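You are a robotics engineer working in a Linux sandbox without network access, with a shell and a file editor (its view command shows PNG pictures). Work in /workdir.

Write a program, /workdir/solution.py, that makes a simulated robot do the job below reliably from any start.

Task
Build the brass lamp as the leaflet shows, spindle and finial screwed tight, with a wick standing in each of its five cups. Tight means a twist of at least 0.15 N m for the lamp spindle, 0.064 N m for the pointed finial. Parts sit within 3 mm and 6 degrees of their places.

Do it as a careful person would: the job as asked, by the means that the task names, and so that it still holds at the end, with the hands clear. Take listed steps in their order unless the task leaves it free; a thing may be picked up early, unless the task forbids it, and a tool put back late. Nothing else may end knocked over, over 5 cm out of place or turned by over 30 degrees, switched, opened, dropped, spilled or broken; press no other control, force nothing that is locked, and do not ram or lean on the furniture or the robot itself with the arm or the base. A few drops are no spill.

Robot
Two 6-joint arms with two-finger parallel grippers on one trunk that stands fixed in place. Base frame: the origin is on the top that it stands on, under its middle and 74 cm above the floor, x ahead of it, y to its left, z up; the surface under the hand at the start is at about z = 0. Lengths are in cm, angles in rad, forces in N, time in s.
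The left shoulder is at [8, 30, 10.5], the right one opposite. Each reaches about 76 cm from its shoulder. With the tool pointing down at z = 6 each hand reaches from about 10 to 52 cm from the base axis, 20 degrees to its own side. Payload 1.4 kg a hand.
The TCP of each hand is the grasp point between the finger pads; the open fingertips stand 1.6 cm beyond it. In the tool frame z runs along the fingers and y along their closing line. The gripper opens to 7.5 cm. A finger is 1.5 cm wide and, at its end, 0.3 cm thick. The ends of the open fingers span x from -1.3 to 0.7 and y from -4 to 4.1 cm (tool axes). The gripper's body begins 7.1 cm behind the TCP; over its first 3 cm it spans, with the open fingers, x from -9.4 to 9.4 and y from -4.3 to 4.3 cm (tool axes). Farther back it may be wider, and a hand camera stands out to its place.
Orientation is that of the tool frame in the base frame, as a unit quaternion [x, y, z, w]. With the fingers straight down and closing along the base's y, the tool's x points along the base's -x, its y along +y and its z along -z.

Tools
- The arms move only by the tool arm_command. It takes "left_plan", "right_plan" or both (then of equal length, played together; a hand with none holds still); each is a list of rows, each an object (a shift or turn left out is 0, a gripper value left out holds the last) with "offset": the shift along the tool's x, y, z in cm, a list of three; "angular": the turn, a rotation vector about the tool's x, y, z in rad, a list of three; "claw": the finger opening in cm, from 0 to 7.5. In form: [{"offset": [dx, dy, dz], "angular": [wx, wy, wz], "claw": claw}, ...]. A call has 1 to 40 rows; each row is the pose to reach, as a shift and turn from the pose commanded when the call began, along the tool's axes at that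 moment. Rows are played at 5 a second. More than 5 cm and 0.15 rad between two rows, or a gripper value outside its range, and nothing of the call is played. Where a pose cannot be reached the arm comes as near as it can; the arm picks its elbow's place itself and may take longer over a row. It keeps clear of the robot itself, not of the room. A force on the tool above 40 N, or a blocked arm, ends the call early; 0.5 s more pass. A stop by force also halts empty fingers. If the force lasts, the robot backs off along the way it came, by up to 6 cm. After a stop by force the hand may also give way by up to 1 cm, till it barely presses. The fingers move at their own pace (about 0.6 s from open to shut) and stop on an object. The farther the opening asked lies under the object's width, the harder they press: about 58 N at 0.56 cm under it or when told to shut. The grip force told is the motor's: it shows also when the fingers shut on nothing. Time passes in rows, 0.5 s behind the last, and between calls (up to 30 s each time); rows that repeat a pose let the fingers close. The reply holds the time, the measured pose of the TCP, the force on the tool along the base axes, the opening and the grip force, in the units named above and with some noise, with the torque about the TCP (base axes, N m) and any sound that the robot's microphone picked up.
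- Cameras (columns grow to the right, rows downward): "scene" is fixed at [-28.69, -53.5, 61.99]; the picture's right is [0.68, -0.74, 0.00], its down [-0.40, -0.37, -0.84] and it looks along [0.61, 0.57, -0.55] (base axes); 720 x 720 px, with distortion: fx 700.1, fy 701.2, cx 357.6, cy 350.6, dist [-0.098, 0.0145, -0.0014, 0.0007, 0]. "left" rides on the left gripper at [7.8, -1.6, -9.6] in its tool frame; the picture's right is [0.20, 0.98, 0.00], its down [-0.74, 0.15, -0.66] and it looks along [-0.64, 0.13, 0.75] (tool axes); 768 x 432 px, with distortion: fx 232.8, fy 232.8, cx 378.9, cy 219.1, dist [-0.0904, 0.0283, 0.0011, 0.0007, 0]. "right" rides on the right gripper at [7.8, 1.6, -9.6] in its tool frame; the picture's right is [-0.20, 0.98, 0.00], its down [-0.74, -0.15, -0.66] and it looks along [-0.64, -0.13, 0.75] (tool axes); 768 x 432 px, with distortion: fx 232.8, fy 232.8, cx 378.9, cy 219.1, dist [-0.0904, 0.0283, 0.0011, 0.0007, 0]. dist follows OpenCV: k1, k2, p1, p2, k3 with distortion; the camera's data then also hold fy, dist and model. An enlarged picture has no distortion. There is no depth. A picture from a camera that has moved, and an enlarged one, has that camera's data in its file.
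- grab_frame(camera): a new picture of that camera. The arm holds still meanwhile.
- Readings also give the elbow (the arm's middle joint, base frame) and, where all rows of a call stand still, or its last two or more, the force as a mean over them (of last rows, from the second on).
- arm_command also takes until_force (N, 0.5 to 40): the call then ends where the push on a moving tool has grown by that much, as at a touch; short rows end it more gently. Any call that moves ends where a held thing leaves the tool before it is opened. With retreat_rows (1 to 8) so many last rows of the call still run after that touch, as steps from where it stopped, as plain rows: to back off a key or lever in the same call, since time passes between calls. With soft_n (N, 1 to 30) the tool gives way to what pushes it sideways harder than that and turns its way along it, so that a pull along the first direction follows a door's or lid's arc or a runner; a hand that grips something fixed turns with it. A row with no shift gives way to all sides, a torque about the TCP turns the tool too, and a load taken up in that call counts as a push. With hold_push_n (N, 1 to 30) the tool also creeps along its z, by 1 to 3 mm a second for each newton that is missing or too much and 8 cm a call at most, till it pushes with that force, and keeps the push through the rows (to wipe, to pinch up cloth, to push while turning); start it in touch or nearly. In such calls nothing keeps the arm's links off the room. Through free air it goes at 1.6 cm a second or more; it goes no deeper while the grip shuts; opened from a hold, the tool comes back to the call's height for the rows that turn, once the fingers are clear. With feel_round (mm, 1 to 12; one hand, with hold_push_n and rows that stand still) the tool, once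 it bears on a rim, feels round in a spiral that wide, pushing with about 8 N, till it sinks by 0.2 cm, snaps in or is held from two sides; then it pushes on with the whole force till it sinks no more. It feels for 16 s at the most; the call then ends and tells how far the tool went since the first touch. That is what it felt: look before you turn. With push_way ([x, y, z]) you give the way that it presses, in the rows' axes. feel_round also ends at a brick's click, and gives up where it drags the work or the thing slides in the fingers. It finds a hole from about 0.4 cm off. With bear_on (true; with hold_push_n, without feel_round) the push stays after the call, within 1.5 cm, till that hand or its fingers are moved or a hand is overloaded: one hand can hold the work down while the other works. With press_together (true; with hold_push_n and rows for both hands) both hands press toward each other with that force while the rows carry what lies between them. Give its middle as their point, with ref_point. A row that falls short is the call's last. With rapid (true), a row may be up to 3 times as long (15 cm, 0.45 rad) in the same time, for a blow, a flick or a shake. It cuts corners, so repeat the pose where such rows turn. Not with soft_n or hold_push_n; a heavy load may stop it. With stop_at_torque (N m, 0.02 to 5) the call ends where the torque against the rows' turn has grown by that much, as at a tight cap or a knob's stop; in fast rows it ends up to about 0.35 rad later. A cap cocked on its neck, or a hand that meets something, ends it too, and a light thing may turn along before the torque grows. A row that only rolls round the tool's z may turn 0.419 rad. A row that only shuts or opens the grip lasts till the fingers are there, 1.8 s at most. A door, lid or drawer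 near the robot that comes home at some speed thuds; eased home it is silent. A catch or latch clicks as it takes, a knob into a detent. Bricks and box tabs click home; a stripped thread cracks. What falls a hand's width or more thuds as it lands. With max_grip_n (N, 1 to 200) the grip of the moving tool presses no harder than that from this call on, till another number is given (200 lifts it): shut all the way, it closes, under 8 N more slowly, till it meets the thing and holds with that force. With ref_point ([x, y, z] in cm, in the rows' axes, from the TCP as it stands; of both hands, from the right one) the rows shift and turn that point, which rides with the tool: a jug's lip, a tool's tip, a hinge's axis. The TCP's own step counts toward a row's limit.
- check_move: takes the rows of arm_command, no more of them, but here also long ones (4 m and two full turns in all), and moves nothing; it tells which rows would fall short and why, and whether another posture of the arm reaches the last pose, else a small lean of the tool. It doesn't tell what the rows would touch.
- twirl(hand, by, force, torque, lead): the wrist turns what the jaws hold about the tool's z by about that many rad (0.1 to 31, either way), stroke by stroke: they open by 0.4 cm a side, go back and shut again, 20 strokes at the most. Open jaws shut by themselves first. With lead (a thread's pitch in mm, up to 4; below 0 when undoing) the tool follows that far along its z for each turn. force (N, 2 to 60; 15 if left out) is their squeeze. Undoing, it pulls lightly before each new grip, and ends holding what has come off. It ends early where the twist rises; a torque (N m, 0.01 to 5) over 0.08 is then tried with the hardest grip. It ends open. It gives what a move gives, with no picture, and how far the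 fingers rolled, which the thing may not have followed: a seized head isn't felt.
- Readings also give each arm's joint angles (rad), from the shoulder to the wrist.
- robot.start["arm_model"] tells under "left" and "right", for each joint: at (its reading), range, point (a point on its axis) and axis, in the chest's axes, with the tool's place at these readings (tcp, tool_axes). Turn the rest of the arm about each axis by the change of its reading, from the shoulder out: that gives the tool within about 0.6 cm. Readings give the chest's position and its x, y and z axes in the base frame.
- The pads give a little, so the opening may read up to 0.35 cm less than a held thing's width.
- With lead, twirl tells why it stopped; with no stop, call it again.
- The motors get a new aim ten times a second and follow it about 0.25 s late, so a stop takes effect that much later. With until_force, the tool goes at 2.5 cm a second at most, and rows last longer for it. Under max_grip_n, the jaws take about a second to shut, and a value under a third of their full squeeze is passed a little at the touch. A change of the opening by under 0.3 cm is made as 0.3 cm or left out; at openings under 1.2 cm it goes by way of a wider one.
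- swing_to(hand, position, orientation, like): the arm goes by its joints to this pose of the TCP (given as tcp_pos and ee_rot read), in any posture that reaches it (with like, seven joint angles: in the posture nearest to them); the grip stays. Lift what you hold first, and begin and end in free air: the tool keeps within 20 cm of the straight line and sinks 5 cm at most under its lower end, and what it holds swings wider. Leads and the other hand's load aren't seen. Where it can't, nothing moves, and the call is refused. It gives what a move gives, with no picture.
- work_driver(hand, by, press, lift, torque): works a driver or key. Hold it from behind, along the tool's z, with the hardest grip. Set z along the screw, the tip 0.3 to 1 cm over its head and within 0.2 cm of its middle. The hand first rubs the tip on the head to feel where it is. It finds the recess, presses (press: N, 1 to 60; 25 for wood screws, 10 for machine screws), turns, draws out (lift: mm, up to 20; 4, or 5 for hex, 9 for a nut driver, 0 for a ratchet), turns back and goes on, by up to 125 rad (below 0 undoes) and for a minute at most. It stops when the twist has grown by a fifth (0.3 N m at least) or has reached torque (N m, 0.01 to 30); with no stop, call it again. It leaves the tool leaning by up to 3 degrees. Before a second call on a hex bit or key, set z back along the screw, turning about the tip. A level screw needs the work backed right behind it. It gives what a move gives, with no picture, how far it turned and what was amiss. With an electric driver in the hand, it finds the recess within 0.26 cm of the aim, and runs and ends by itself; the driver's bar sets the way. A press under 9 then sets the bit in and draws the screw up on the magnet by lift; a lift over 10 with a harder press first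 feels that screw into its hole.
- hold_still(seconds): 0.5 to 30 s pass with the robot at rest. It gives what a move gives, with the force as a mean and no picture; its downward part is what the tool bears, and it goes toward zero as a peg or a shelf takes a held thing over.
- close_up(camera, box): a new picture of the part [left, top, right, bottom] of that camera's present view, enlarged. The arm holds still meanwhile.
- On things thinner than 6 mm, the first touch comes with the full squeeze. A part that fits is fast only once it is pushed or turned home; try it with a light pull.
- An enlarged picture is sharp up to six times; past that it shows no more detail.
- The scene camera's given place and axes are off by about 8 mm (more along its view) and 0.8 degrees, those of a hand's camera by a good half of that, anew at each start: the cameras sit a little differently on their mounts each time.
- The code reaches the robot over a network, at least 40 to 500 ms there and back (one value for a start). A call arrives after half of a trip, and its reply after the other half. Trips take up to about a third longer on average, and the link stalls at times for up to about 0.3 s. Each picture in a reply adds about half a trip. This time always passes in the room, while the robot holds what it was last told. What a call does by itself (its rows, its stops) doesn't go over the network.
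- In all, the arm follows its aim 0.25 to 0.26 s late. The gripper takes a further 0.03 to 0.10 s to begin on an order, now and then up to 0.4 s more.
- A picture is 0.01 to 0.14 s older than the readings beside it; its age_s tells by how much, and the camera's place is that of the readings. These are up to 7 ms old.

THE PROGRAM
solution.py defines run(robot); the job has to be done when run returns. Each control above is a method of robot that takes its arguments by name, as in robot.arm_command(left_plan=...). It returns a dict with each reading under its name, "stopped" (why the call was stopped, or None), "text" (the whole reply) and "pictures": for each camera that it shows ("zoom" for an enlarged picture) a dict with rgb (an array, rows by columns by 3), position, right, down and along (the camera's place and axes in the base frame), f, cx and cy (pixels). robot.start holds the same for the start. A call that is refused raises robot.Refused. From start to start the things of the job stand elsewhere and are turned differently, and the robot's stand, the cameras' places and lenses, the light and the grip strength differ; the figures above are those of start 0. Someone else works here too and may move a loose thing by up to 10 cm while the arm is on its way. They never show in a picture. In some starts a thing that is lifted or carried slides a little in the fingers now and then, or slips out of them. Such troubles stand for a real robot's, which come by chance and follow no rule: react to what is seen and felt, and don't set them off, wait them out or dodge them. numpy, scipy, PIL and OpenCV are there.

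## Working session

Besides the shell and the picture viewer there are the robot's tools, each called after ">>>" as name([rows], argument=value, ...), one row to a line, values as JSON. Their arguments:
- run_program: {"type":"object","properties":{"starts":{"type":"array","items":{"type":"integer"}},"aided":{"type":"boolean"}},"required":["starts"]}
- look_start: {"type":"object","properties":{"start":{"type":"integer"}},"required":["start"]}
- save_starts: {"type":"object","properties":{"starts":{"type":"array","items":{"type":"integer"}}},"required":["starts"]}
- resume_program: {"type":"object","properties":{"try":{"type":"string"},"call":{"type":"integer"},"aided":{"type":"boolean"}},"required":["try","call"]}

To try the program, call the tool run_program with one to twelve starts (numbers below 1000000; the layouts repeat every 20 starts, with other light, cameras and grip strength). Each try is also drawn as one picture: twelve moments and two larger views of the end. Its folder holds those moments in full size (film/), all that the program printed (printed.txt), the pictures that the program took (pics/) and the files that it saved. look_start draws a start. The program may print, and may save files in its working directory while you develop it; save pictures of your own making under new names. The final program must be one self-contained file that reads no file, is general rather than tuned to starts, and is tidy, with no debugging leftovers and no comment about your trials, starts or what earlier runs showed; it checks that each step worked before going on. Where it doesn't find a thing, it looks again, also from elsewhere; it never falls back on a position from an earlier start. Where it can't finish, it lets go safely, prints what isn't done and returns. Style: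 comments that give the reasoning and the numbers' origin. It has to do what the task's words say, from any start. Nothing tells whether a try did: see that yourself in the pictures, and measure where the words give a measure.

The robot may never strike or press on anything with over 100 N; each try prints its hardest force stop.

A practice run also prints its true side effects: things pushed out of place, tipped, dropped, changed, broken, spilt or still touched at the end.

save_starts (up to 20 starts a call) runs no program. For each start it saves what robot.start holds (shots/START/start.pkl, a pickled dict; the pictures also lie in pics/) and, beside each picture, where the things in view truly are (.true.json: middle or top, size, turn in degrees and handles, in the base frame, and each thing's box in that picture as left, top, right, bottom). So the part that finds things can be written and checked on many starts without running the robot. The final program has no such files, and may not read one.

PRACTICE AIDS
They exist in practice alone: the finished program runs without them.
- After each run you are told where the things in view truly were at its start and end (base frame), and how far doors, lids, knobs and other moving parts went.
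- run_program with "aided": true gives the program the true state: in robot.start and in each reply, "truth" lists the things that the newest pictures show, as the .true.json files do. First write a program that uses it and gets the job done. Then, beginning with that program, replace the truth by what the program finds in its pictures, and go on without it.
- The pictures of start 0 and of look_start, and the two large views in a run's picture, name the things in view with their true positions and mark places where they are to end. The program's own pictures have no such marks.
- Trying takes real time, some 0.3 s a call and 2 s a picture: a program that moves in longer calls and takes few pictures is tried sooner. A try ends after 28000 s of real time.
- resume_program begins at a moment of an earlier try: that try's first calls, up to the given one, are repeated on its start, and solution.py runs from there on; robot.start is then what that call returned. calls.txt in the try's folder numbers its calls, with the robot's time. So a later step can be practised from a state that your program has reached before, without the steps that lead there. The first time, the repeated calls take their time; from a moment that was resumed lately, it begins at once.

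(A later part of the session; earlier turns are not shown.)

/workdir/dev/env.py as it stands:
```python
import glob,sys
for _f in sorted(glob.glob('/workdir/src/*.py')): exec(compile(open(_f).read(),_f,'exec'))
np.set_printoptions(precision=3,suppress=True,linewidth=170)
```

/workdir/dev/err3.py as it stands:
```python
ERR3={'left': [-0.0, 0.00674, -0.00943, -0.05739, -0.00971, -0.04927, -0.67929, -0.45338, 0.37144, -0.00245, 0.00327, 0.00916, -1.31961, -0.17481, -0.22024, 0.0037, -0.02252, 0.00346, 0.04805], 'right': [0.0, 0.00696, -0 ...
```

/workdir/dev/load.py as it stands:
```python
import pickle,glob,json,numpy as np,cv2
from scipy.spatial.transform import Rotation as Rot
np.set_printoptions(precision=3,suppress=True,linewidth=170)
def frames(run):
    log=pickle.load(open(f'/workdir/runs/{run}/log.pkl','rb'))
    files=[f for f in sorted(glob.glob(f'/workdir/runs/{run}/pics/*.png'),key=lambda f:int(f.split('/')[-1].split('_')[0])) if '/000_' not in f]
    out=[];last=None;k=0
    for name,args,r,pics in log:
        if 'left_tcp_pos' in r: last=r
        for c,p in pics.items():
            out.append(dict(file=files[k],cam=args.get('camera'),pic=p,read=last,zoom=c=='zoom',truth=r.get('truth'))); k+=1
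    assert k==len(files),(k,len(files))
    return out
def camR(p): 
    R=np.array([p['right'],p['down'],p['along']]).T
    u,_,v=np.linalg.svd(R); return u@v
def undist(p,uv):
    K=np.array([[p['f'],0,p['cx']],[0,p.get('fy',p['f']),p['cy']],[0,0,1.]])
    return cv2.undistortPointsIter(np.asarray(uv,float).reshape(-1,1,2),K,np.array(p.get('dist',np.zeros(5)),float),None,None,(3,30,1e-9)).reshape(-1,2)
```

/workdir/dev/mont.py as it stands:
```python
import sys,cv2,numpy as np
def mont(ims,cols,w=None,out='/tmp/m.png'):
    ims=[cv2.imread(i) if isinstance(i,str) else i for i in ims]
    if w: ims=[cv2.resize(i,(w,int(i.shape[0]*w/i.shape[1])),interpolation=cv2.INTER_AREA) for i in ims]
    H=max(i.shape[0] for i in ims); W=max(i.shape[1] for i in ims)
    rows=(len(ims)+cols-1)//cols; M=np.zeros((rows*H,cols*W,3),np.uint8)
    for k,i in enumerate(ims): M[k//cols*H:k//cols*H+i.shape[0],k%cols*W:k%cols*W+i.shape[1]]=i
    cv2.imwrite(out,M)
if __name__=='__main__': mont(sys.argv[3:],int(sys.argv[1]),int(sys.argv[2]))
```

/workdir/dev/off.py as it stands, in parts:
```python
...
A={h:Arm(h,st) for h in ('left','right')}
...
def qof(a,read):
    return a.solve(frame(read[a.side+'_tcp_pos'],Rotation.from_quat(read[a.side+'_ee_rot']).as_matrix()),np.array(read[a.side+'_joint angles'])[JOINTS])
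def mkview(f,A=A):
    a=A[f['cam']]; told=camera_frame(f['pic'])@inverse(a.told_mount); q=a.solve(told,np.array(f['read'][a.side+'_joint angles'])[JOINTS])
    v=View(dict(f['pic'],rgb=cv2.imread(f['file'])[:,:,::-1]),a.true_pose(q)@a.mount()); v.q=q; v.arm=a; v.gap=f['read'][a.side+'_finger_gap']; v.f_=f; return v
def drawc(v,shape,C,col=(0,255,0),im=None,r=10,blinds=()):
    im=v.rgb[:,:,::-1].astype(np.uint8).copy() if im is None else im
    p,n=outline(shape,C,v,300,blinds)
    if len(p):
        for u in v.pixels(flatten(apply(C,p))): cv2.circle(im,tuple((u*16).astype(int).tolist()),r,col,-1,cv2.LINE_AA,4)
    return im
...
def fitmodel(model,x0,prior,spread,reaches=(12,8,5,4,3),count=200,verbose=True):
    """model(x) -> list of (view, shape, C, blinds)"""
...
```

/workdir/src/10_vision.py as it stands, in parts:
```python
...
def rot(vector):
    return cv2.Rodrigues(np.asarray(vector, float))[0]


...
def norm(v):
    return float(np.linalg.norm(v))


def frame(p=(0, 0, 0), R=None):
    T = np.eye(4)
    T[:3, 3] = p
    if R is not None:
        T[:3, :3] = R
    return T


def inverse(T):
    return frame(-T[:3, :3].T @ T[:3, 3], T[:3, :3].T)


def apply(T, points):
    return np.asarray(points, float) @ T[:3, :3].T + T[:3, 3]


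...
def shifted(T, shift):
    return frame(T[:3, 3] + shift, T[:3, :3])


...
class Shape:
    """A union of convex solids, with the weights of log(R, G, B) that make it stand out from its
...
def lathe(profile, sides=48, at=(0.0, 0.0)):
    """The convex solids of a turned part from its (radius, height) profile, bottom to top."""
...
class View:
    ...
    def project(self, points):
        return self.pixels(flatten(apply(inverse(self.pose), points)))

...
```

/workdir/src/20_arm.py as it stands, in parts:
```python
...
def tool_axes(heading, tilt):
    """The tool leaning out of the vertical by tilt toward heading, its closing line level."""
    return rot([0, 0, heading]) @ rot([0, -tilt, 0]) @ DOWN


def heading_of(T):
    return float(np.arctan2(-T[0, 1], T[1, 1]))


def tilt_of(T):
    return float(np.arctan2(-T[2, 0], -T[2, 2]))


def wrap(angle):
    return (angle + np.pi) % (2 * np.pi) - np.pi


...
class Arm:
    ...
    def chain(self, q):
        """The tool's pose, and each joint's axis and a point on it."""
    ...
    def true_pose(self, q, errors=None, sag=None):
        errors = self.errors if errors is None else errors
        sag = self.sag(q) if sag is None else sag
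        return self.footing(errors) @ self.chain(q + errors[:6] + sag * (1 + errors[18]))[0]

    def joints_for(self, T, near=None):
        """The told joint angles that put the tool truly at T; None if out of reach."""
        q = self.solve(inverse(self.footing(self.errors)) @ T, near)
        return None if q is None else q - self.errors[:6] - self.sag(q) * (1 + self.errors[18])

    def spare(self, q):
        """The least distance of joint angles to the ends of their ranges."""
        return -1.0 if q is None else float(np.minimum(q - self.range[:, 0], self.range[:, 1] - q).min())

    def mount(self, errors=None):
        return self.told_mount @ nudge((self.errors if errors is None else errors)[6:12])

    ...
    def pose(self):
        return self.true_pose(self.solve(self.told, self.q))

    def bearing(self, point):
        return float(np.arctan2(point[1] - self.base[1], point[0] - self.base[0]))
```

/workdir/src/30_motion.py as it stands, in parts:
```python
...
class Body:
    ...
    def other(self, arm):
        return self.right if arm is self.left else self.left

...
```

View /tmp/m.png

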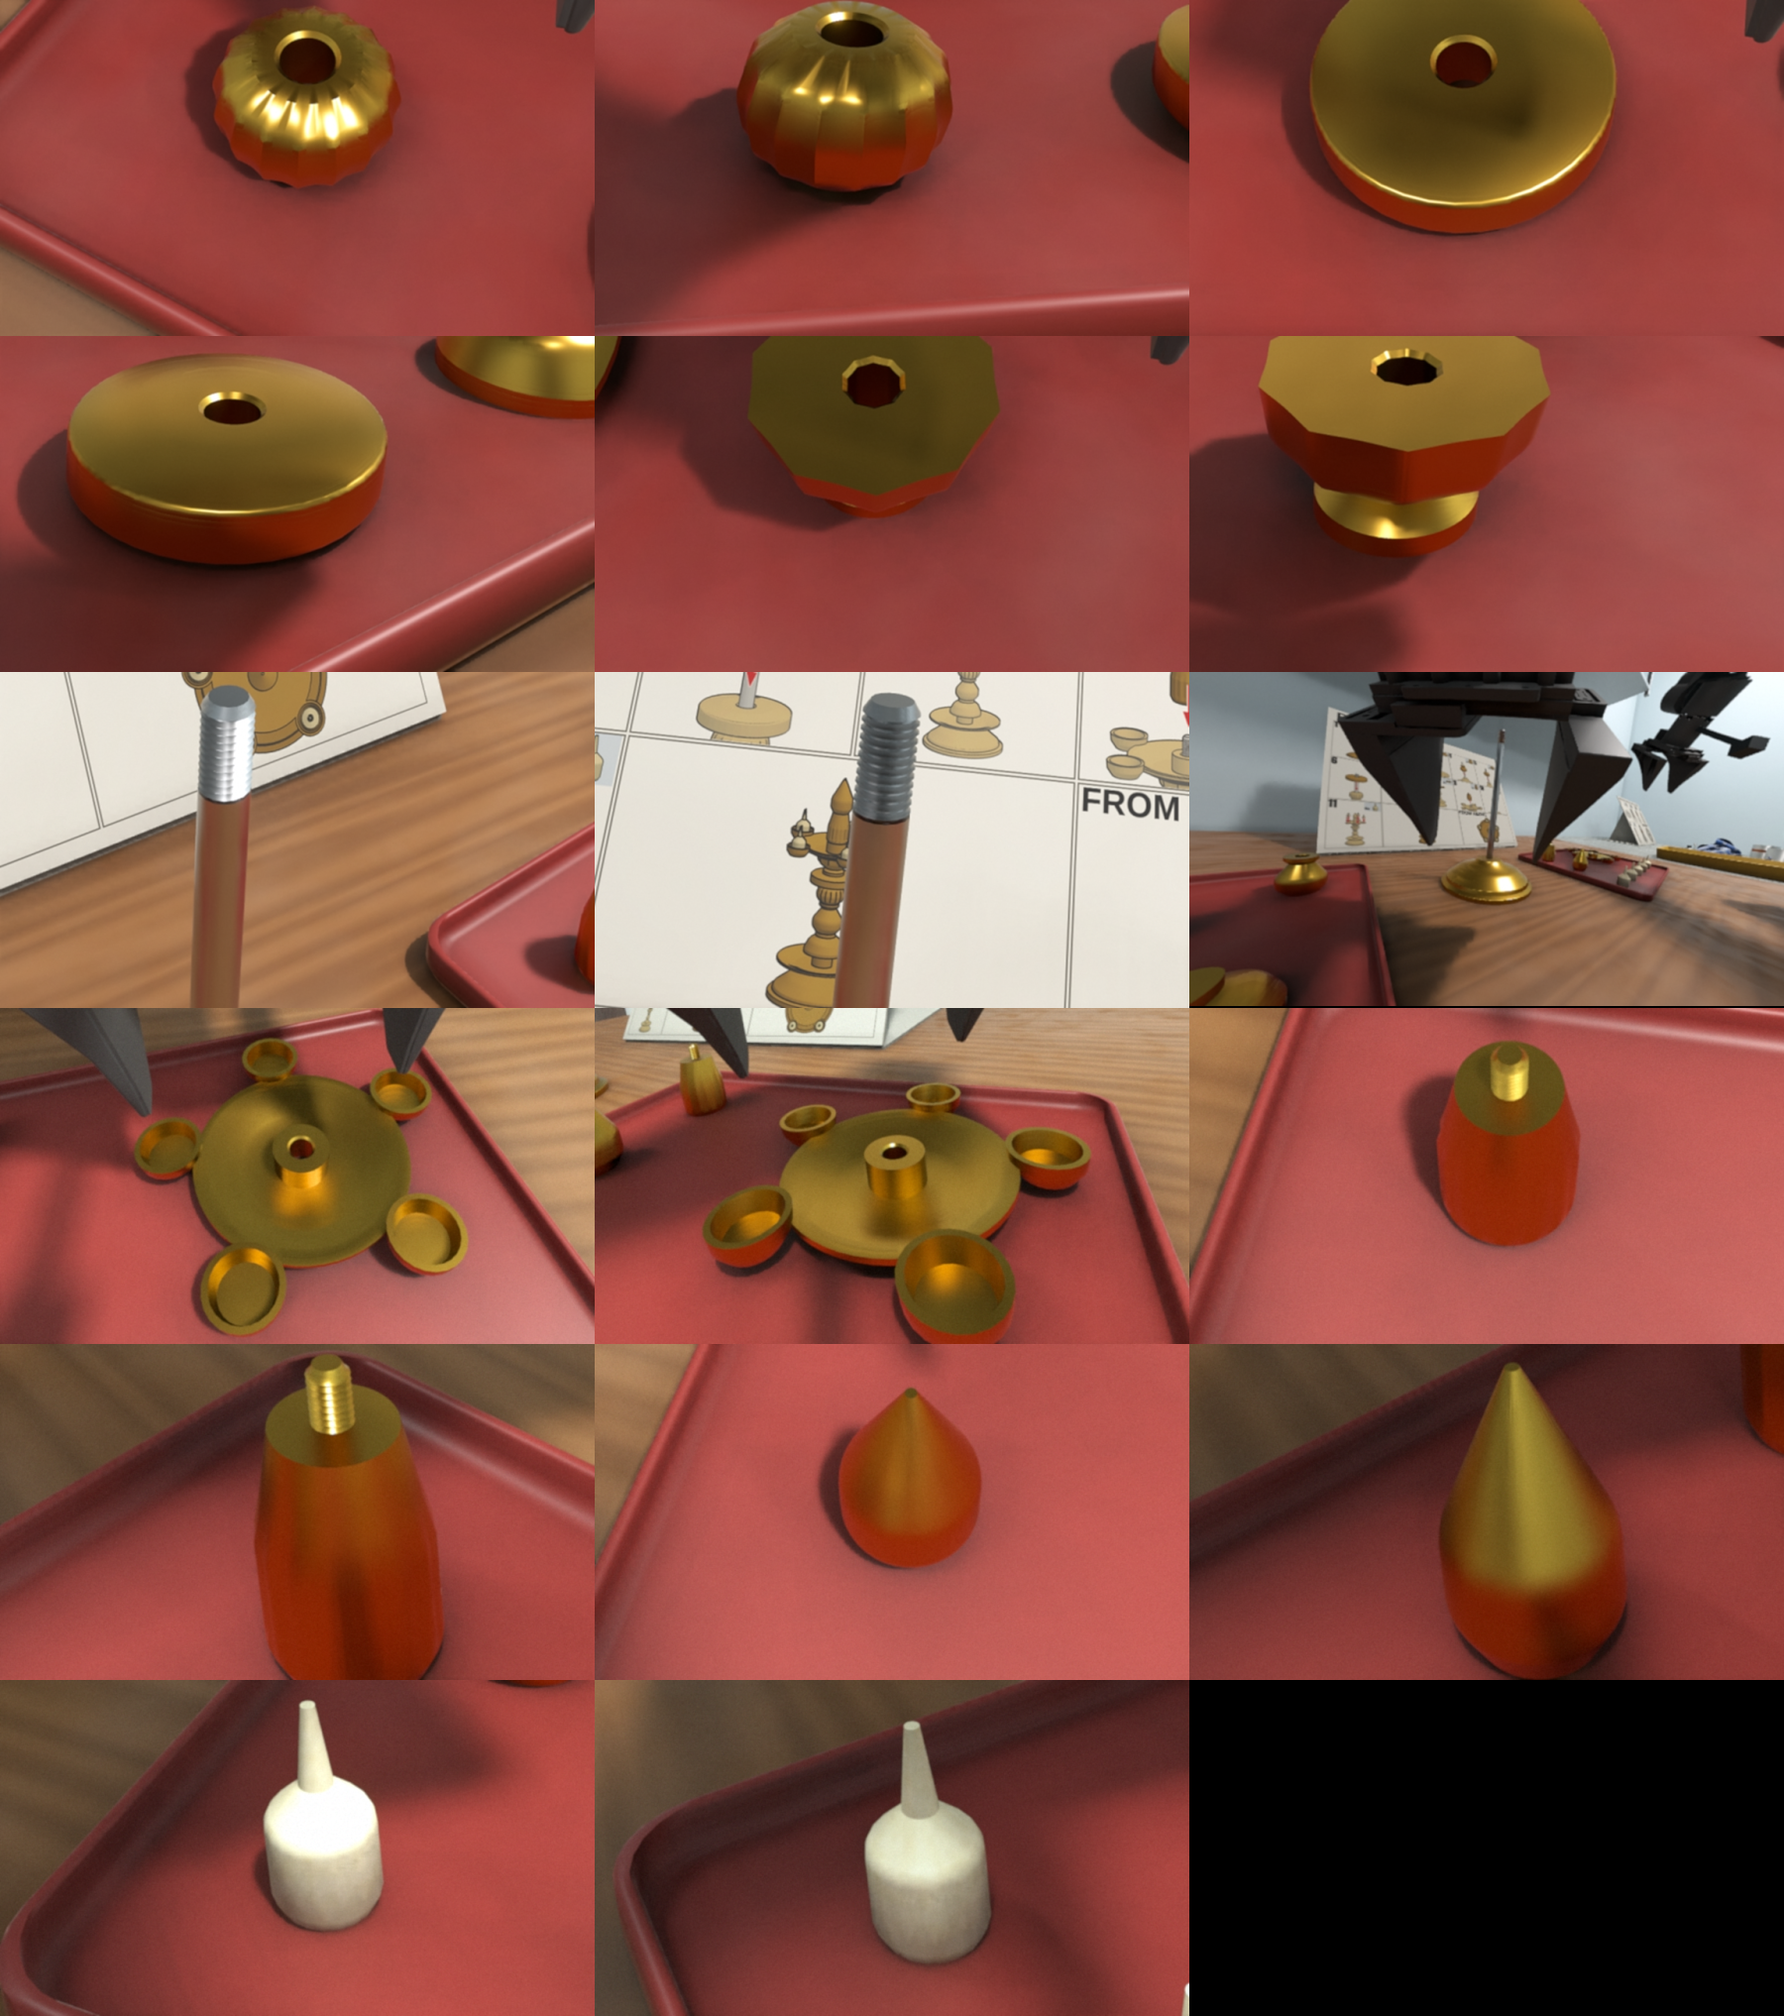

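```bash
cd /workdir; cat > dev/t6.py <<'E'
exec(open('/workdir/dev/off.py').read())
FING=[(1.6,-.35,.2,.19,.03),(1.49,-.41,.7,.28,0),(-1.18,-2.85,.7,.77,.07),(-3,-4.6,.7,1.52,.21),(-5,-7.65,.7,2.38,.29),(-7,-9.4,.7,3.4,.3)]
def fingers(gap):
    P=[np.array([[x0,gap/2+yi,z],[x1,gap/2+yi,z],[x1,gap/2+t,z],[x0,gap/2+min(t,yi+.5),z]]) for z,x0,x1,t,yi in FING]
    sol=[np.vstack(P[i:i+2]) for i in range(len(P)-1)]
    return sol+[s*[1,-1,1] for s in sol]
F=load.frames('006_start3')
names=['drip dish']*3+['bell piece']*3+['vase piece']*3+['fluted ball']*2+['wide ring']*2+['lotus piece']*3+['lamp foot']*5+['five-cup oil dish']*3+['lamp spindle']*3+['pointed finial']*3+['ghee wick']*3
F7={int(f['file'].split('/')[-1][:3]):f for f in load.frames('007_start3')}
extra={'drip dish':[46,50,53,54,62,63],'bell piece':[85],'vase piece':[125,129,131,132,140],'fluted ball':[164,167]}
B=(0,1,-1)
# (r,z,sr,sz)
e=1e-4
PR={'drip dish':[[(1.05,0,e,e),(3.5,.15,e,.1),(4.95,.45,.03,.1),(4.95,.65,.03,.1)],[(1.05,0,.1,e),(1.05,1.6,.1,e)]],
'bell piece':[[(2.2,0,e,e),(2.2,0.35,e,.1),(1.85,1.2,.1,.2),(1.0,1.8,e,.1),(1.1,1.85,.1,.1),(1.1,2.2,.1,e)]],
'vase piece':[[(1.1,0,.2,e),(1.6,0.7,.1,.2),(1.65,1.4,.03,.2),(0.8,2.6,.1,.1),(1.1,2.85,.1,.1),(1.1,3.2,.1,e)]],
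'fluted ball':[[(0.9,0,.2,e),(1.45,0.5,.1,.1),(1.57,1.0,.05,e),(1.45,1.5,.1,.1),(0.9,2.0,.2,e)]],
'wide ring':[[(1,0,e,e),(2.5,0.2,.03,.1),(2.5,1.0,.03,.1),(1,1.2,e,e)]],
'lotus piece':[[(1.2,0,.1,e),(1.2,0.3,.1,.1),(0.8,0.6,.1,.1),(1.7,1.4,.2,.2),(2.05,2.2,.05,e)]],
'lamp spindle':[[(1.15,0,.1,e),(1.25,1.8,.03,.3),(.9,3.5,.1,.1)],[(.3,3,.03,e),(.3,4.2,.03,.05),(.22,4.3,.05,e)]],
'pointed finial':[[(.9,0,.2,e),(1.25,.8,.03,.3),(1.25,1.5,.03,.3),(.1,4.0,.05,e)]],
'ghee wick':[[(.78,0,.05,e),(.78,1.3,.05,.2),(.6,1.6,.1,.2),(.25,1.8,.05,.2),(.1,3.0,.05,e)]],
'five-cup oil dish':[[(1.05,0,e,e),(3.0,.1,e,.1),(4.2,.4,.1,.1),(4.2,.65,.1,.1)],[(1.05,0,.1,e),(1.05,1.4,.1,e)],[(.8,0.2,.2,.2),(1.2,.5,.1,.2),(1.25,1.0,.1,.2)]],
'lamp foot':[[(5.6,0,e,e),(5.6,.5,e,.2),(5.1,.55,.2,.2),(5.0,.9,.2,.2),(3.8,2.0,.3,.2),(1.9,2.8,.3,.2),(1.1,3.2,.2,e)]]}
ims=[]
for n in (sys.argv[1:] or PR):
    obs=[]
    for f in [f for f,m in zip(F,names) if m==n]+[F7[k] for k in extra.get(n,[])]:
        ts=[t for t in f['truth'] if t['name']==n]
        if not ts: continue
        v=mkview(f); v.blinds=[apply(inverse(v.arm.mount()),s+.08*np.sign(s-s.mean(0))) for s in fingers(v.gap)]
        o=A['left']
        if v.arm is not o: v.blinds+=[apply(inverse(v.pose)@o.true_pose(qof(o,f['read'])),s+.1*np.sign(s-s.mean(0))) for s in fingers(f['read']['left_finger_gap'])]
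        t=min(ts,key=lambda t:norm(v.project(np.array(t['centre']))-v.size/2)); obs.append((v,frame(np.r_[t['centre'][:2],t['centre'][2]-t['size'][2]/2 if n!='lamp foot' else 0]),t))
    pr=np.array(sum(PR[n],[])); m=len(pr)*2; cuts=np.cumsum([len(p) for p in PR[n]])[:-1]
    def shape(x):
        ps=np.split(x[:m].reshape(-1,2),cuts); ps=[[tuple(q) for q in p] for p in ps]
        if 'oil' in n: sol=lathe(ps[0])+lathe(ps[1])+sum([lathe(ps[2],24,((5.3+x[m])*np.cos(a),(5.3+x[m])*np.sin(a))) for a in np.radians(np.arange(5)*72+4)+x[m+1]],[])
        else: sol=sum([lathe(p) for p in ps],[])
        return Shape(sol,(0,0,1) if 'wick' in n else B)
    def model(x):
        s=shape(x); return [(v,s,inverse(v.pose)@shifted(T,x[m+2+5*k:m+5+5*k])@frame(R=rot(np.r_[x[m+5+5*k:m+7+5*k],0])),()) for k,(v,T,t) in enumerate(obs)]
    prior=np.r_[pr[:,:2].ravel(),0,0,np.zeros(5*len(obs))]; spread=np.r_[pr[:,2:].ravel(),.1,.1,np.ravel([[.1,.1,.1]+[.002 if t['centre'][2]<4 or 'foot' in n else .03]*2 for v,T,t in obs])]
    x=fitmodel(model,prior,prior,spread,(20,14,10,7,5,4),verbose=False)
    print(n,obs[0][2]['size'],obs[0][2]['yaw'],[tuple(q) for q in x[:m].reshape(-1,2).round(2).tolist()],x[m:m+2],'shift',np.abs(x[m+2:].reshape(-1,5)[:,:3]).max(0))
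    M=model(x); ims+=[drawc(v,s,C,r=16)[::-1,::-1] for v,s,C,b in (M[min(2,len(M)-1)],)]+[drawc(v,s,C,r=16)[::-1,::-1] for v,s,C,b in (M[3],)] if n in('drip dish','lamp foot') else [drawc(*M[min(2,len(M)-1)][:3],r=16)[::-1,::-1]]
mont(ims,4,480)
E
time python3 dev/t6.py
```

```text
drip dish [9.9, 9.9, 1.6] -88.0 [(1.05, 0.0), (3.5, 0.26), (4.97, 0.58), (4.99, 0.84), (1.05, 0.0), (1.04, 1.6)] [0. 0.] shift [0.091 0.211 0.181]
bell piece [4.4, 4.4, 2.2] -88.0 [(2.2, -0.0), (2.2, 0.4), (1.81, 1.26), (1.0, 1.91), (1.07, 1.85), (1.11, 2.2)] [ 0. -0.] shift [0.154 0.059 0.062]
vase piece [3.3, 3.3, 3.2] -88.0 [(1.05, -0.0), (1.58, 0.61), (1.62, 1.36), (0.72, 2.71), (1.08, 2.88), (1.09, 3.2)] [-0.  0.] shift [0.183 0.121 0.12 ]
fluted ball [3.2, 3.2, 2.0] -88.0 [(0.49, 0.0), (1.4, 0.48), (1.59, 1.0), (1.43, 1.67), (1.04, 2.0)] [-0.  0.] shift [0.13  0.084 0.391]
wide ring [5.0, 5.0, 1.2] -88.0 [(1.0, 0.0), (2.49, 0.24), (2.49, 0.98), (1.0, 1.2)] [-0.  0.] shift [0.022 0.059 0.046]
lotus piece [4.2, 4.2, 2.2] -88.0 [(1.2, 0.0), (1.22, 0.62), (0.8, 0.6), (1.94, 1.53), (2.05, 2.2)] [-0.  0.] shift [0.144 0.056 0.095]
lamp spindle [2.5, 2.5, 4.3] 94.0 [(1.26, 0.0), (1.26, 1.41), (0.91, 3.18), (0.3, 3.0), (0.3, 3.94), (-0.0, 4.3)] [0. 0.] shift [0.181 0.175 0.102]
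pointed finial [2.5, 2.5, 4.0] 94.0 [(0.87, -0.0), (1.24, 0.64), (1.23, 1.62), (0.11, 4.0)] [-0. -0.] shift [0.041 0.017 0.062]
ghee wick [1.6, 1.6, 3.0] 94.0 [(0.83, 0.0), (0.83, 1.14), (0.76, 1.29), (0.26, 1.76), (0.11, 3.0)] [0. 0.] shift [0.505 0.449 0.68 ]
five-cup oil dish [12.6, 12.1, 1.4] -86.0 [(1.05, 0.0), (3.0, 0.1), (4.33, 0.45), (4.36, 0.71), (1.05, -0.0), (1.05, 1.4), (0.91, 0.06), (1.2, 0.45), (1.12, 1.12)] [0.094 0.011] shift [0.108 0.214 0.182]
lamp foot [11.2, 11.2, 18.4] 37.0 [(5.6, 0.0), (5.6, 0.42), (5.1, 0.55), (5.0, 0.93), (3.86, 1.9), (2.4, 2.45), (0.99, 3.2)] [-0.  0.] shift [0.605 0.683 0.435]
real	0m11.497s
user	0m20.516s
sys	0m0.185s
```

View /tmp/m.png

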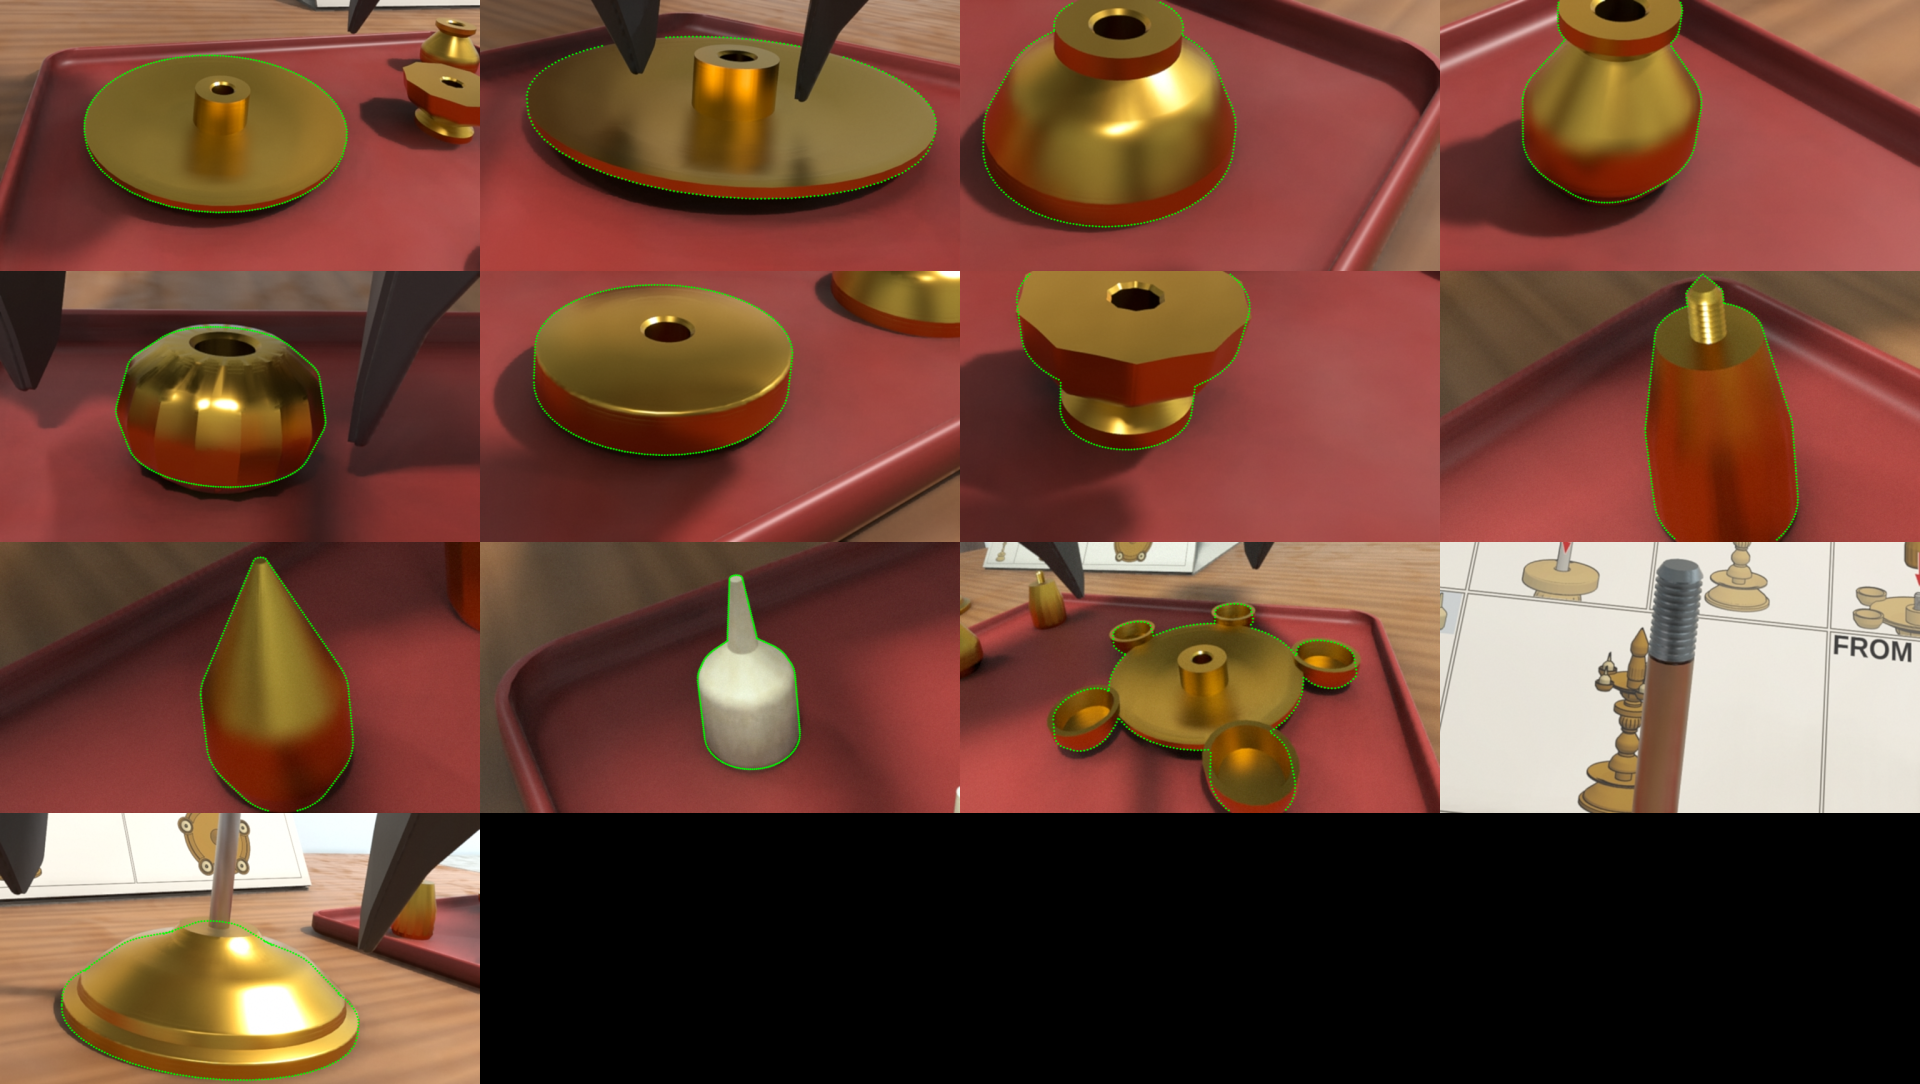

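```bash
cd /workdir; cat > src/15_parts.py <<'E'
# --------------------------------------------------------------------------- the parts
# Profiles are (radius, height) in cm, measured from enlarged pictures of the parts.
BRASS = (0, 1, -1)  # brass takes the blue out of whatever it mirrors, even of the red tray
COTTON = (0, 0, 1)
RED = (0.6, -1.2, 0.6)
DARK = (-0.5, -0.5, -0.5)


class Kind(Shape):
    """A part of the lamp. It is gripped where it is width across, with the fingertips tip over its
    underside and squeeze N; the next part comes to rest rise over its underside."""

    def __init__(self, name, solids, width, tip, rise=None, squeeze=30.0, tint=BRASS):
        super().__init__(solids, tint)
        self.name, self.width, self.tip, self.squeeze = name, width, tip, squeeze
        self.rise = self.height if rise is None else rise


CUPS = 5.38 * np.c_[np.cos(np.arange(5) * 0.4 * np.pi), np.sin(np.arange(5) * 0.4 * np.pi)]
CUP_FLOOR, CUP_RIM = 0.3, 1.0
DRIP_DISH = Kind("drip dish", lathe([(1.05, 0), (3.5, 0.22), (4.96, 0.54), (4.96, 0.8)]) + lathe([(1.05, 0), (1.05, 1.6)]), 2.1, 0.7)
BELL = Kind("bell piece", lathe([(2.2, 0), (2.2, 0.4), (1.81, 1.26), (1.05, 1.87), (1.1, 1.87), (1.1, 2.2)]), 2.2, 1.68)
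VASE = Kind("vase piece", lathe([(1.05, 0), (1.6, 0.62), (1.63, 1.36), (0.72, 2.71), (1.09, 2.88), (1.09, 3.2)]), 3.25, 0.45)
BALL = Kind("fluted ball", lathe([(0.9, 0), (1.42, 0.42), (1.58, 1.0), (1.42, 1.58), (0.9, 2.0)]), 3.15, 0.35)
RING = Kind("wide ring", lathe([(1.0, 0), (2.49, 0.23), (2.49, 0.97), (1.0, 1.2)]), 5.0, 0.25)
LOTUS = Kind("lotus piece", lathe([(1.2, 0), (1.2, 0.3), (0.85, 0.65), (1.92, 1.5), (2.05, 2.2)]), 4.1, 1.25)
OIL_DISH = Kind("five-cup oil dish", lathe([(1.05, 0), (3.0, 0.1), (4.3, 0.45), (4.3, 0.7)]) + lathe([(1.05, 0), (1.05, 1.4)])
                + [s for cup in CUPS for s in lathe([(0.9, 0.06), (1.2, 0.5), (1.25, CUP_RIM)], 24, cup)], 2.1, 0.62)
SPINDLE = Kind("lamp spindle", lathe([(1.2, 0), (1.25, 1.6), (0.9, 3.4)]) + lathe([(0.3, 3.0), (0.3, 4.2), (0.22, 4.3)]), 2.5, 0.35, 3.4)
FINIAL = Kind("pointed finial", lathe([(0.87, 0), (1.24, 0.64), (1.24, 1.62), (0.11, 4.0)]), 2.5, 0.4)
# A wick is soft, and soft things dent from 7 N on.
WICK = Kind("ghee wick", lathe([(0.8, 0), (0.8, 1.15), (0.73, 1.3), (0.26, 1.76), (0.11, 3.0)], 24), 1.6, 0.6, squeeze=4.0, tint=COTTON)
STACK = [DRIP_DISH, BELL, VASE, BALL, RING, LOTUS, OIL_DISH]  # the leaflet's steps 2 to 8

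FOOT = Shape(lathe([(5.6, 0), (5.6, 0.42), (5.1, 0.55), (5.0, 0.93), (3.86, 1.9), (1.9, 2.75), (1.1, 3.2)]), BRASS)
ROD_TOP = 18.4
ROD = Shape(lathe([(0.4, FOOT.height), (0.4, ROD_TOP - 0.1), (0.3, ROD_TOP)], 24), None)

TRAY_HALF, TRAY_FLOOR, TRAY_RIM = np.array([11.0, 13.5]), 0.4, 1.2


def tray_shape(corner=1.6):
    a = (np.arange(4)[:, None] + np.linspace(0, 1, 7)).ravel() * np.pi / 2
    middles = np.repeat([(1, 1), (-1, 1), (-1, -1), (1, -1)], 7, 0) * (TRAY_HALF - corner)
    return Shape([np.vstack([np.c_[middles + (corner - inset) * np.c_[np.cos(a), np.sin(a)], np.full(len(a), z)]
                             for inset, z in ((0.35, 0), (0, 0.9), (0.08, 1.1), (0.25, TRAY_RIM))])], RED)


TRAY = tray_shape()

# A finger's sections in tool axes: z, x of its two edges, y of its two faces beyond half the opening.
FINGER = np.array([(1.6, -0.35, 0.2, 0.03, 0.19), (1.49, -0.41, 0.7, 0.0, 0.28), (-1.18, -2.85, 0.7, 0.07, 0.77),
                   (-3.0, -4.6, 0.7, 0.21, 1.52), (-5.0, -7.65, 0.7, 0.29, 2.38), (-7.1, -9.4, 0.7, 0.3, 3.4)])
FINGERTIP = np.array([0.7, 0.0, 1.5])  # the corner that is lowest when the tool leans


def fingers(gap, grow=0.0):
    """The convex solids of both fingers."""
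    sections = [np.array([[x0, inner, z], [x1, inner, z], [x1, outer, z], [x0, min(outer, inner + 0.5), z]])
                for z, x0, x1, inner, outer in FINGER]
    solids = [np.vstack(pair) + [0, gap / 2, 0] for pair in zip(sections, sections[1:])]
    solids = [s + grow * np.sign(s - s.mean(0)) for s in solids]
    return solids + [s * [1, -1, 1] for s in solids]


def palm(gap):
    """A box round the gripper's body."""
    return np.array([[x, y, z] for x in (-9.4, 0.7) for y in (-gap / 2 - 3.6, gap / 2 + 3.6) for z in (-6.5, -10.0)])


class Thing:
    """Something in the room; pose is that of the middle of its underside."""

    def __init__(self, shape, pose):
        self.shape, self.pose = shape, pose

    @property
    def place(self):
        return self.pose[:3, 3]

    @property
    def points(self):
        return apply(self.pose, self.shape.points)
E
cat > src/25_room.py <<'E'
# --------------------------------------------------------------------------- keeping clear
def hand_balls(arm, gap):
    """Balls (x, y, z, radius) in tool axes that cover the fingers, the body and the camera."""
    balls = []
    for z in (1.55, 0.9, 0.2, -0.5, -1.2, -2.0, -3.0, -4.0, -5.0, -6.0, -7.0):
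        x0, x1, inner, outer = (np.interp(-z, -FINGER[:, 0], FINGER[:, k]) for k in range(1, 5))
        for w in np.linspace(0, 1, int((x1 - x0) / 1.1) + 2):
            for y in (inner, outer * w + min(outer, inner + 0.8) * (1 - w)):
                balls += [(x0 + w * (x1 - x0), side * (gap / 2 + y), z, 0.0) for side in (-1, 1)]
    half = max(4.3, gap / 2 + 3.5)
    balls += [(x, y, -8.1, 1.0) for x in np.linspace(-8.4, -0.3, 8) for y in np.linspace(1 - half, half - 1, 9)]
    balls += [(-4.4, 0, -11.5, 4.2), (-4.4, 0, -15.0, 3.6)]
    lens = arm.told_mount[:3, 3] - 1.2 * arm.told_mount[:3, 2]
    balls += [(*lens, 2.1)] + [(x, lens[1], -11.0, 1.2) for x in (1.0, 3.0, 5.0)]
    return np.array(balls)


def link_balls(arm, q):
    """Balls along the upper arm (the first five), the forearm and the wrist."""
    p = arm.chain(q + arm.errors[:6])[2] + arm.errors[12:15]
    w = np.linspace(0, 1, 5)[:, None]
    return np.c_[np.vstack([p[1] + w * (p[2] - p[1]), p[2] + w * (p[3] - p[2]), p[4]]), np.full(11, 4.0)]


def moved_balls(T, balls):
    return np.c_[apply(T, balls[:, :3]), balls[:, 3]]


def ball_gap(a, b):
    return float((cdist(a[:, :3], b[:, :3]) - a[:, 3:] - b[:, 3]).min())


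class Space:
    """The room as one arm has to reckon with it: upright cylinders round the solids of things, the
    trays, the table, the leaflet's side of the table and the other arm."""

    def __init__(self, arm, other, things, trays, gap, load=None):
        self.arm, self.trays = arm, trays
        self.hand = hand_balls(arm, gap)
        if load is not None:
            self.hand = np.vstack([self.hand, np.c_[load[::3], np.zeros(len(load[::3]))]])
        self.other = np.vstack([link_balls(other, other.q), moved_balls(other.pose, hand_balls(other, other.gap)[::2])])
        # The arms' bases, and the trunk's post between them.
        columns = [(*a.base[:2], 4.5, 0.0, 13.0) for a in (arm, other)] + [(0.0, 0.0, 6.0, 0.0, 20.0)]
        for thing in things:
            for solid in thing.shape.solids:
                p = apply(thing.pose, solid)
                middle = (p.min(0) + p.max(0))[:2] / 2
                columns.append((*middle, np.linalg.norm(p[:, :2] - middle, axis=1).max(), p[:, 2].min(), p[:, 2].max()))
        self.columns = np.array(columns)

    def clearance(self, T, q):
        """The least distance from the arm, with its tool at T, to anything."""
        hand, links = moved_balls(T, self.hand), link_balls(self.arm, q)
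        balls = np.vstack([hand, links[5:]])
        z, c = balls[:, 2], self.columns
        beside = cdist(balls[:, :2], c[:, :2]) - c[:, 2]
        over = np.maximum(c[:, 3] - z[:, None], z[:, None] - c[:, 4])
        away = np.where((beside > 0) & (over > 0), np.hypot(beside, over), np.maximum(beside, over)).min(1)
        away = np.minimum(away, z)
        for tray in self.trays:
            local = apply(inverse(tray.pose), balls[:, :3])
            outside = (np.abs(local[:, :2]) - TRAY_HALF).max(1)
            away = np.minimum(away, np.hypot(np.maximum(outside, 0), z - TRAY_FLOOR))
            away = np.minimum(away, np.hypot(np.maximum(np.abs(outside + 0.4) - 0.4, 0), np.maximum(z - TRAY_RIM, 0)))
            # The leaflet leans back from a hand's width behind the trays.
            away = np.minimum(away, TRAY_HALF[0] + BEHIND + 0.2 * z - local[:, 0])
        return min(float((away - balls[:, 3]).min()), ball_gap(balls, self.other) - 0.5, ball_gap(hand, links[:5]))

    def least(self, poses, near=None):
        """The least clearance over tool poses; -1 if the arm cannot take one of them."""
        least = np.inf
        for T in poses:
            near = self.arm.joints_for(T, near)
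            if self.arm.spare(near) < SPARE:
                return -1.0
            least = min(least, self.clearance(T, near))
        return least

    def routes(self, start, goal, margin=2.0):
        """Free ways between two sets of joint angles, the shortest first. Going by the joints keeps
        them within their ranges, which a straight line of the tool does not."""
        arm = self.arm
        ends = [arm.true_pose(q) for q in (start, goal)]
        tight = [min(0.8 * self.clearance(T, q), self.clearance(T, q) - 0.1) for T, q in zip(ends, (start, goal))]

        def free(way):
            for a, b in zip(way, way[1:]):
                count = int(np.abs((b - a) * LEVERS).sum() / 1.5) + 2
                for w in sorted(np.arange(1, count + 1) / count, key=lambda w: (w * 7) % 1):
                    q = a + w * (b - a)
                    T = arm.true_pose(q, sag=0.0)
                    need = min([margin] + [t + 0.2 * norm(T[:3, 3] - E[:3, 3]) - 0.3 for t, E in zip(tight, ends)])
                    if self.clearance(T, q) < need:
                        return False
            return True

        def over(E, spread):
            """A posture somewhere above a pose, turned toward the arm's own direction."""
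            p = E[:3, 3] + spread * np.r_[chance.normal(0, 5, 2), chance.uniform(2, 22)]
            heading = heading_of(E) + chance.uniform(0, 1) * spread * wrap(arm.bearing(p) - heading_of(E))
            q = arm.joints_for(frame(np.minimum(p, [99, 99, 34]), tool_axes(heading, tilt_of(E) + chance.normal(0, 0.15 * spread))))
            return None if q is None else np.clip(q, arm.range[:, 0] + 2 * SPARE, arm.range[:, 1] - 2 * SPARE)

        if free([start, goal]):
            yield [start, goal]
        chance = np.random.default_rng(0)
        for count in (12, 40):
            firsts, lasts = ([q for q in (over(E, chance.uniform(0.3, 1)) for _ in range(count)) if q is not None] for E in ends)
            firsts, lasts = [q for q in firsts if free([start, q])], [q for q in lasts if free([q, goal])]
            ways = [([start, a, goal], [a, goal]) for a in firsts] + [([start, b, goal], [start, b]) for b in lasts]
            ways += [([start, a, b, goal], [a, b]) for a in firsts for b in lasts]
            ways.sort(key=lambda way: np.linalg.norm(np.diff(way[0], axis=0) * LEVERS, axis=1).sum())
            for way, untested in ways[:4 * count]:
                if free(untested):
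                    yield way
E
python3 - <<'E'
import json,glob,numpy as np
for s in range(20):
    T={}
    for f in glob.glob(f'/workdir/shots/{s}/pics/*.true.json'):
        d=json.load(open(f)); d=d if isinstance(d,list) else d.get('things',d)
        for t in d: T[(t['name'],round(t.get('centre',t.get('middle',[0,0]))[1]/15))]=t
    if s==0: print([ (k,v) for k,v in T.items() if 'leaf' in k[0] or 'sheet' in k[0]][:1], set(k[0] for k in T))
    L=[v for k,v in T.items() if 'leaf' in k[0] or 'sheet' in k[0]]; tr=[v for k,v in T.items() if 'red tray' in k[0]]
    if L:
        out=[]
        for t in tr:
            a=np.radians((t['yaw']+45)%90-45); out.append((round(np.degrees(a)),round(float((np.array(L[0]['centre'])-t['centre'])[:2]@[np.cos(a),np.sin(a)])-11,1)))
        print(s,L[0]['centre'],L[0]['size'],L[0]['yaw'],L[0].get('tilt'),out)
E
```

```text
[] {'wide ring', 'ghee wick', 'red tray', 'lamp spindle', 'five-cup oil dish', 'lotus piece', 'lamp foot', 'pointed finial', 'bell piece', 'drip dish', 'vase piece', 'fluted ball'}
6 [51.4, 9.8, 13.3] [42.0, 19.3, 26.5] -87.0 0 [(-6, 11.1), (5, 13.8)]
12 [56.4, -5.2, 13.3] [42.0, 19.3, 26.5] -91.0 0 [(0, 13.9), (3, 15.2)]
19 [58.2, 11.1, 13.3] [42.0, 19.3, 26.5] -91.0 0 [(1, 14.4), (0, 15.1)]
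```

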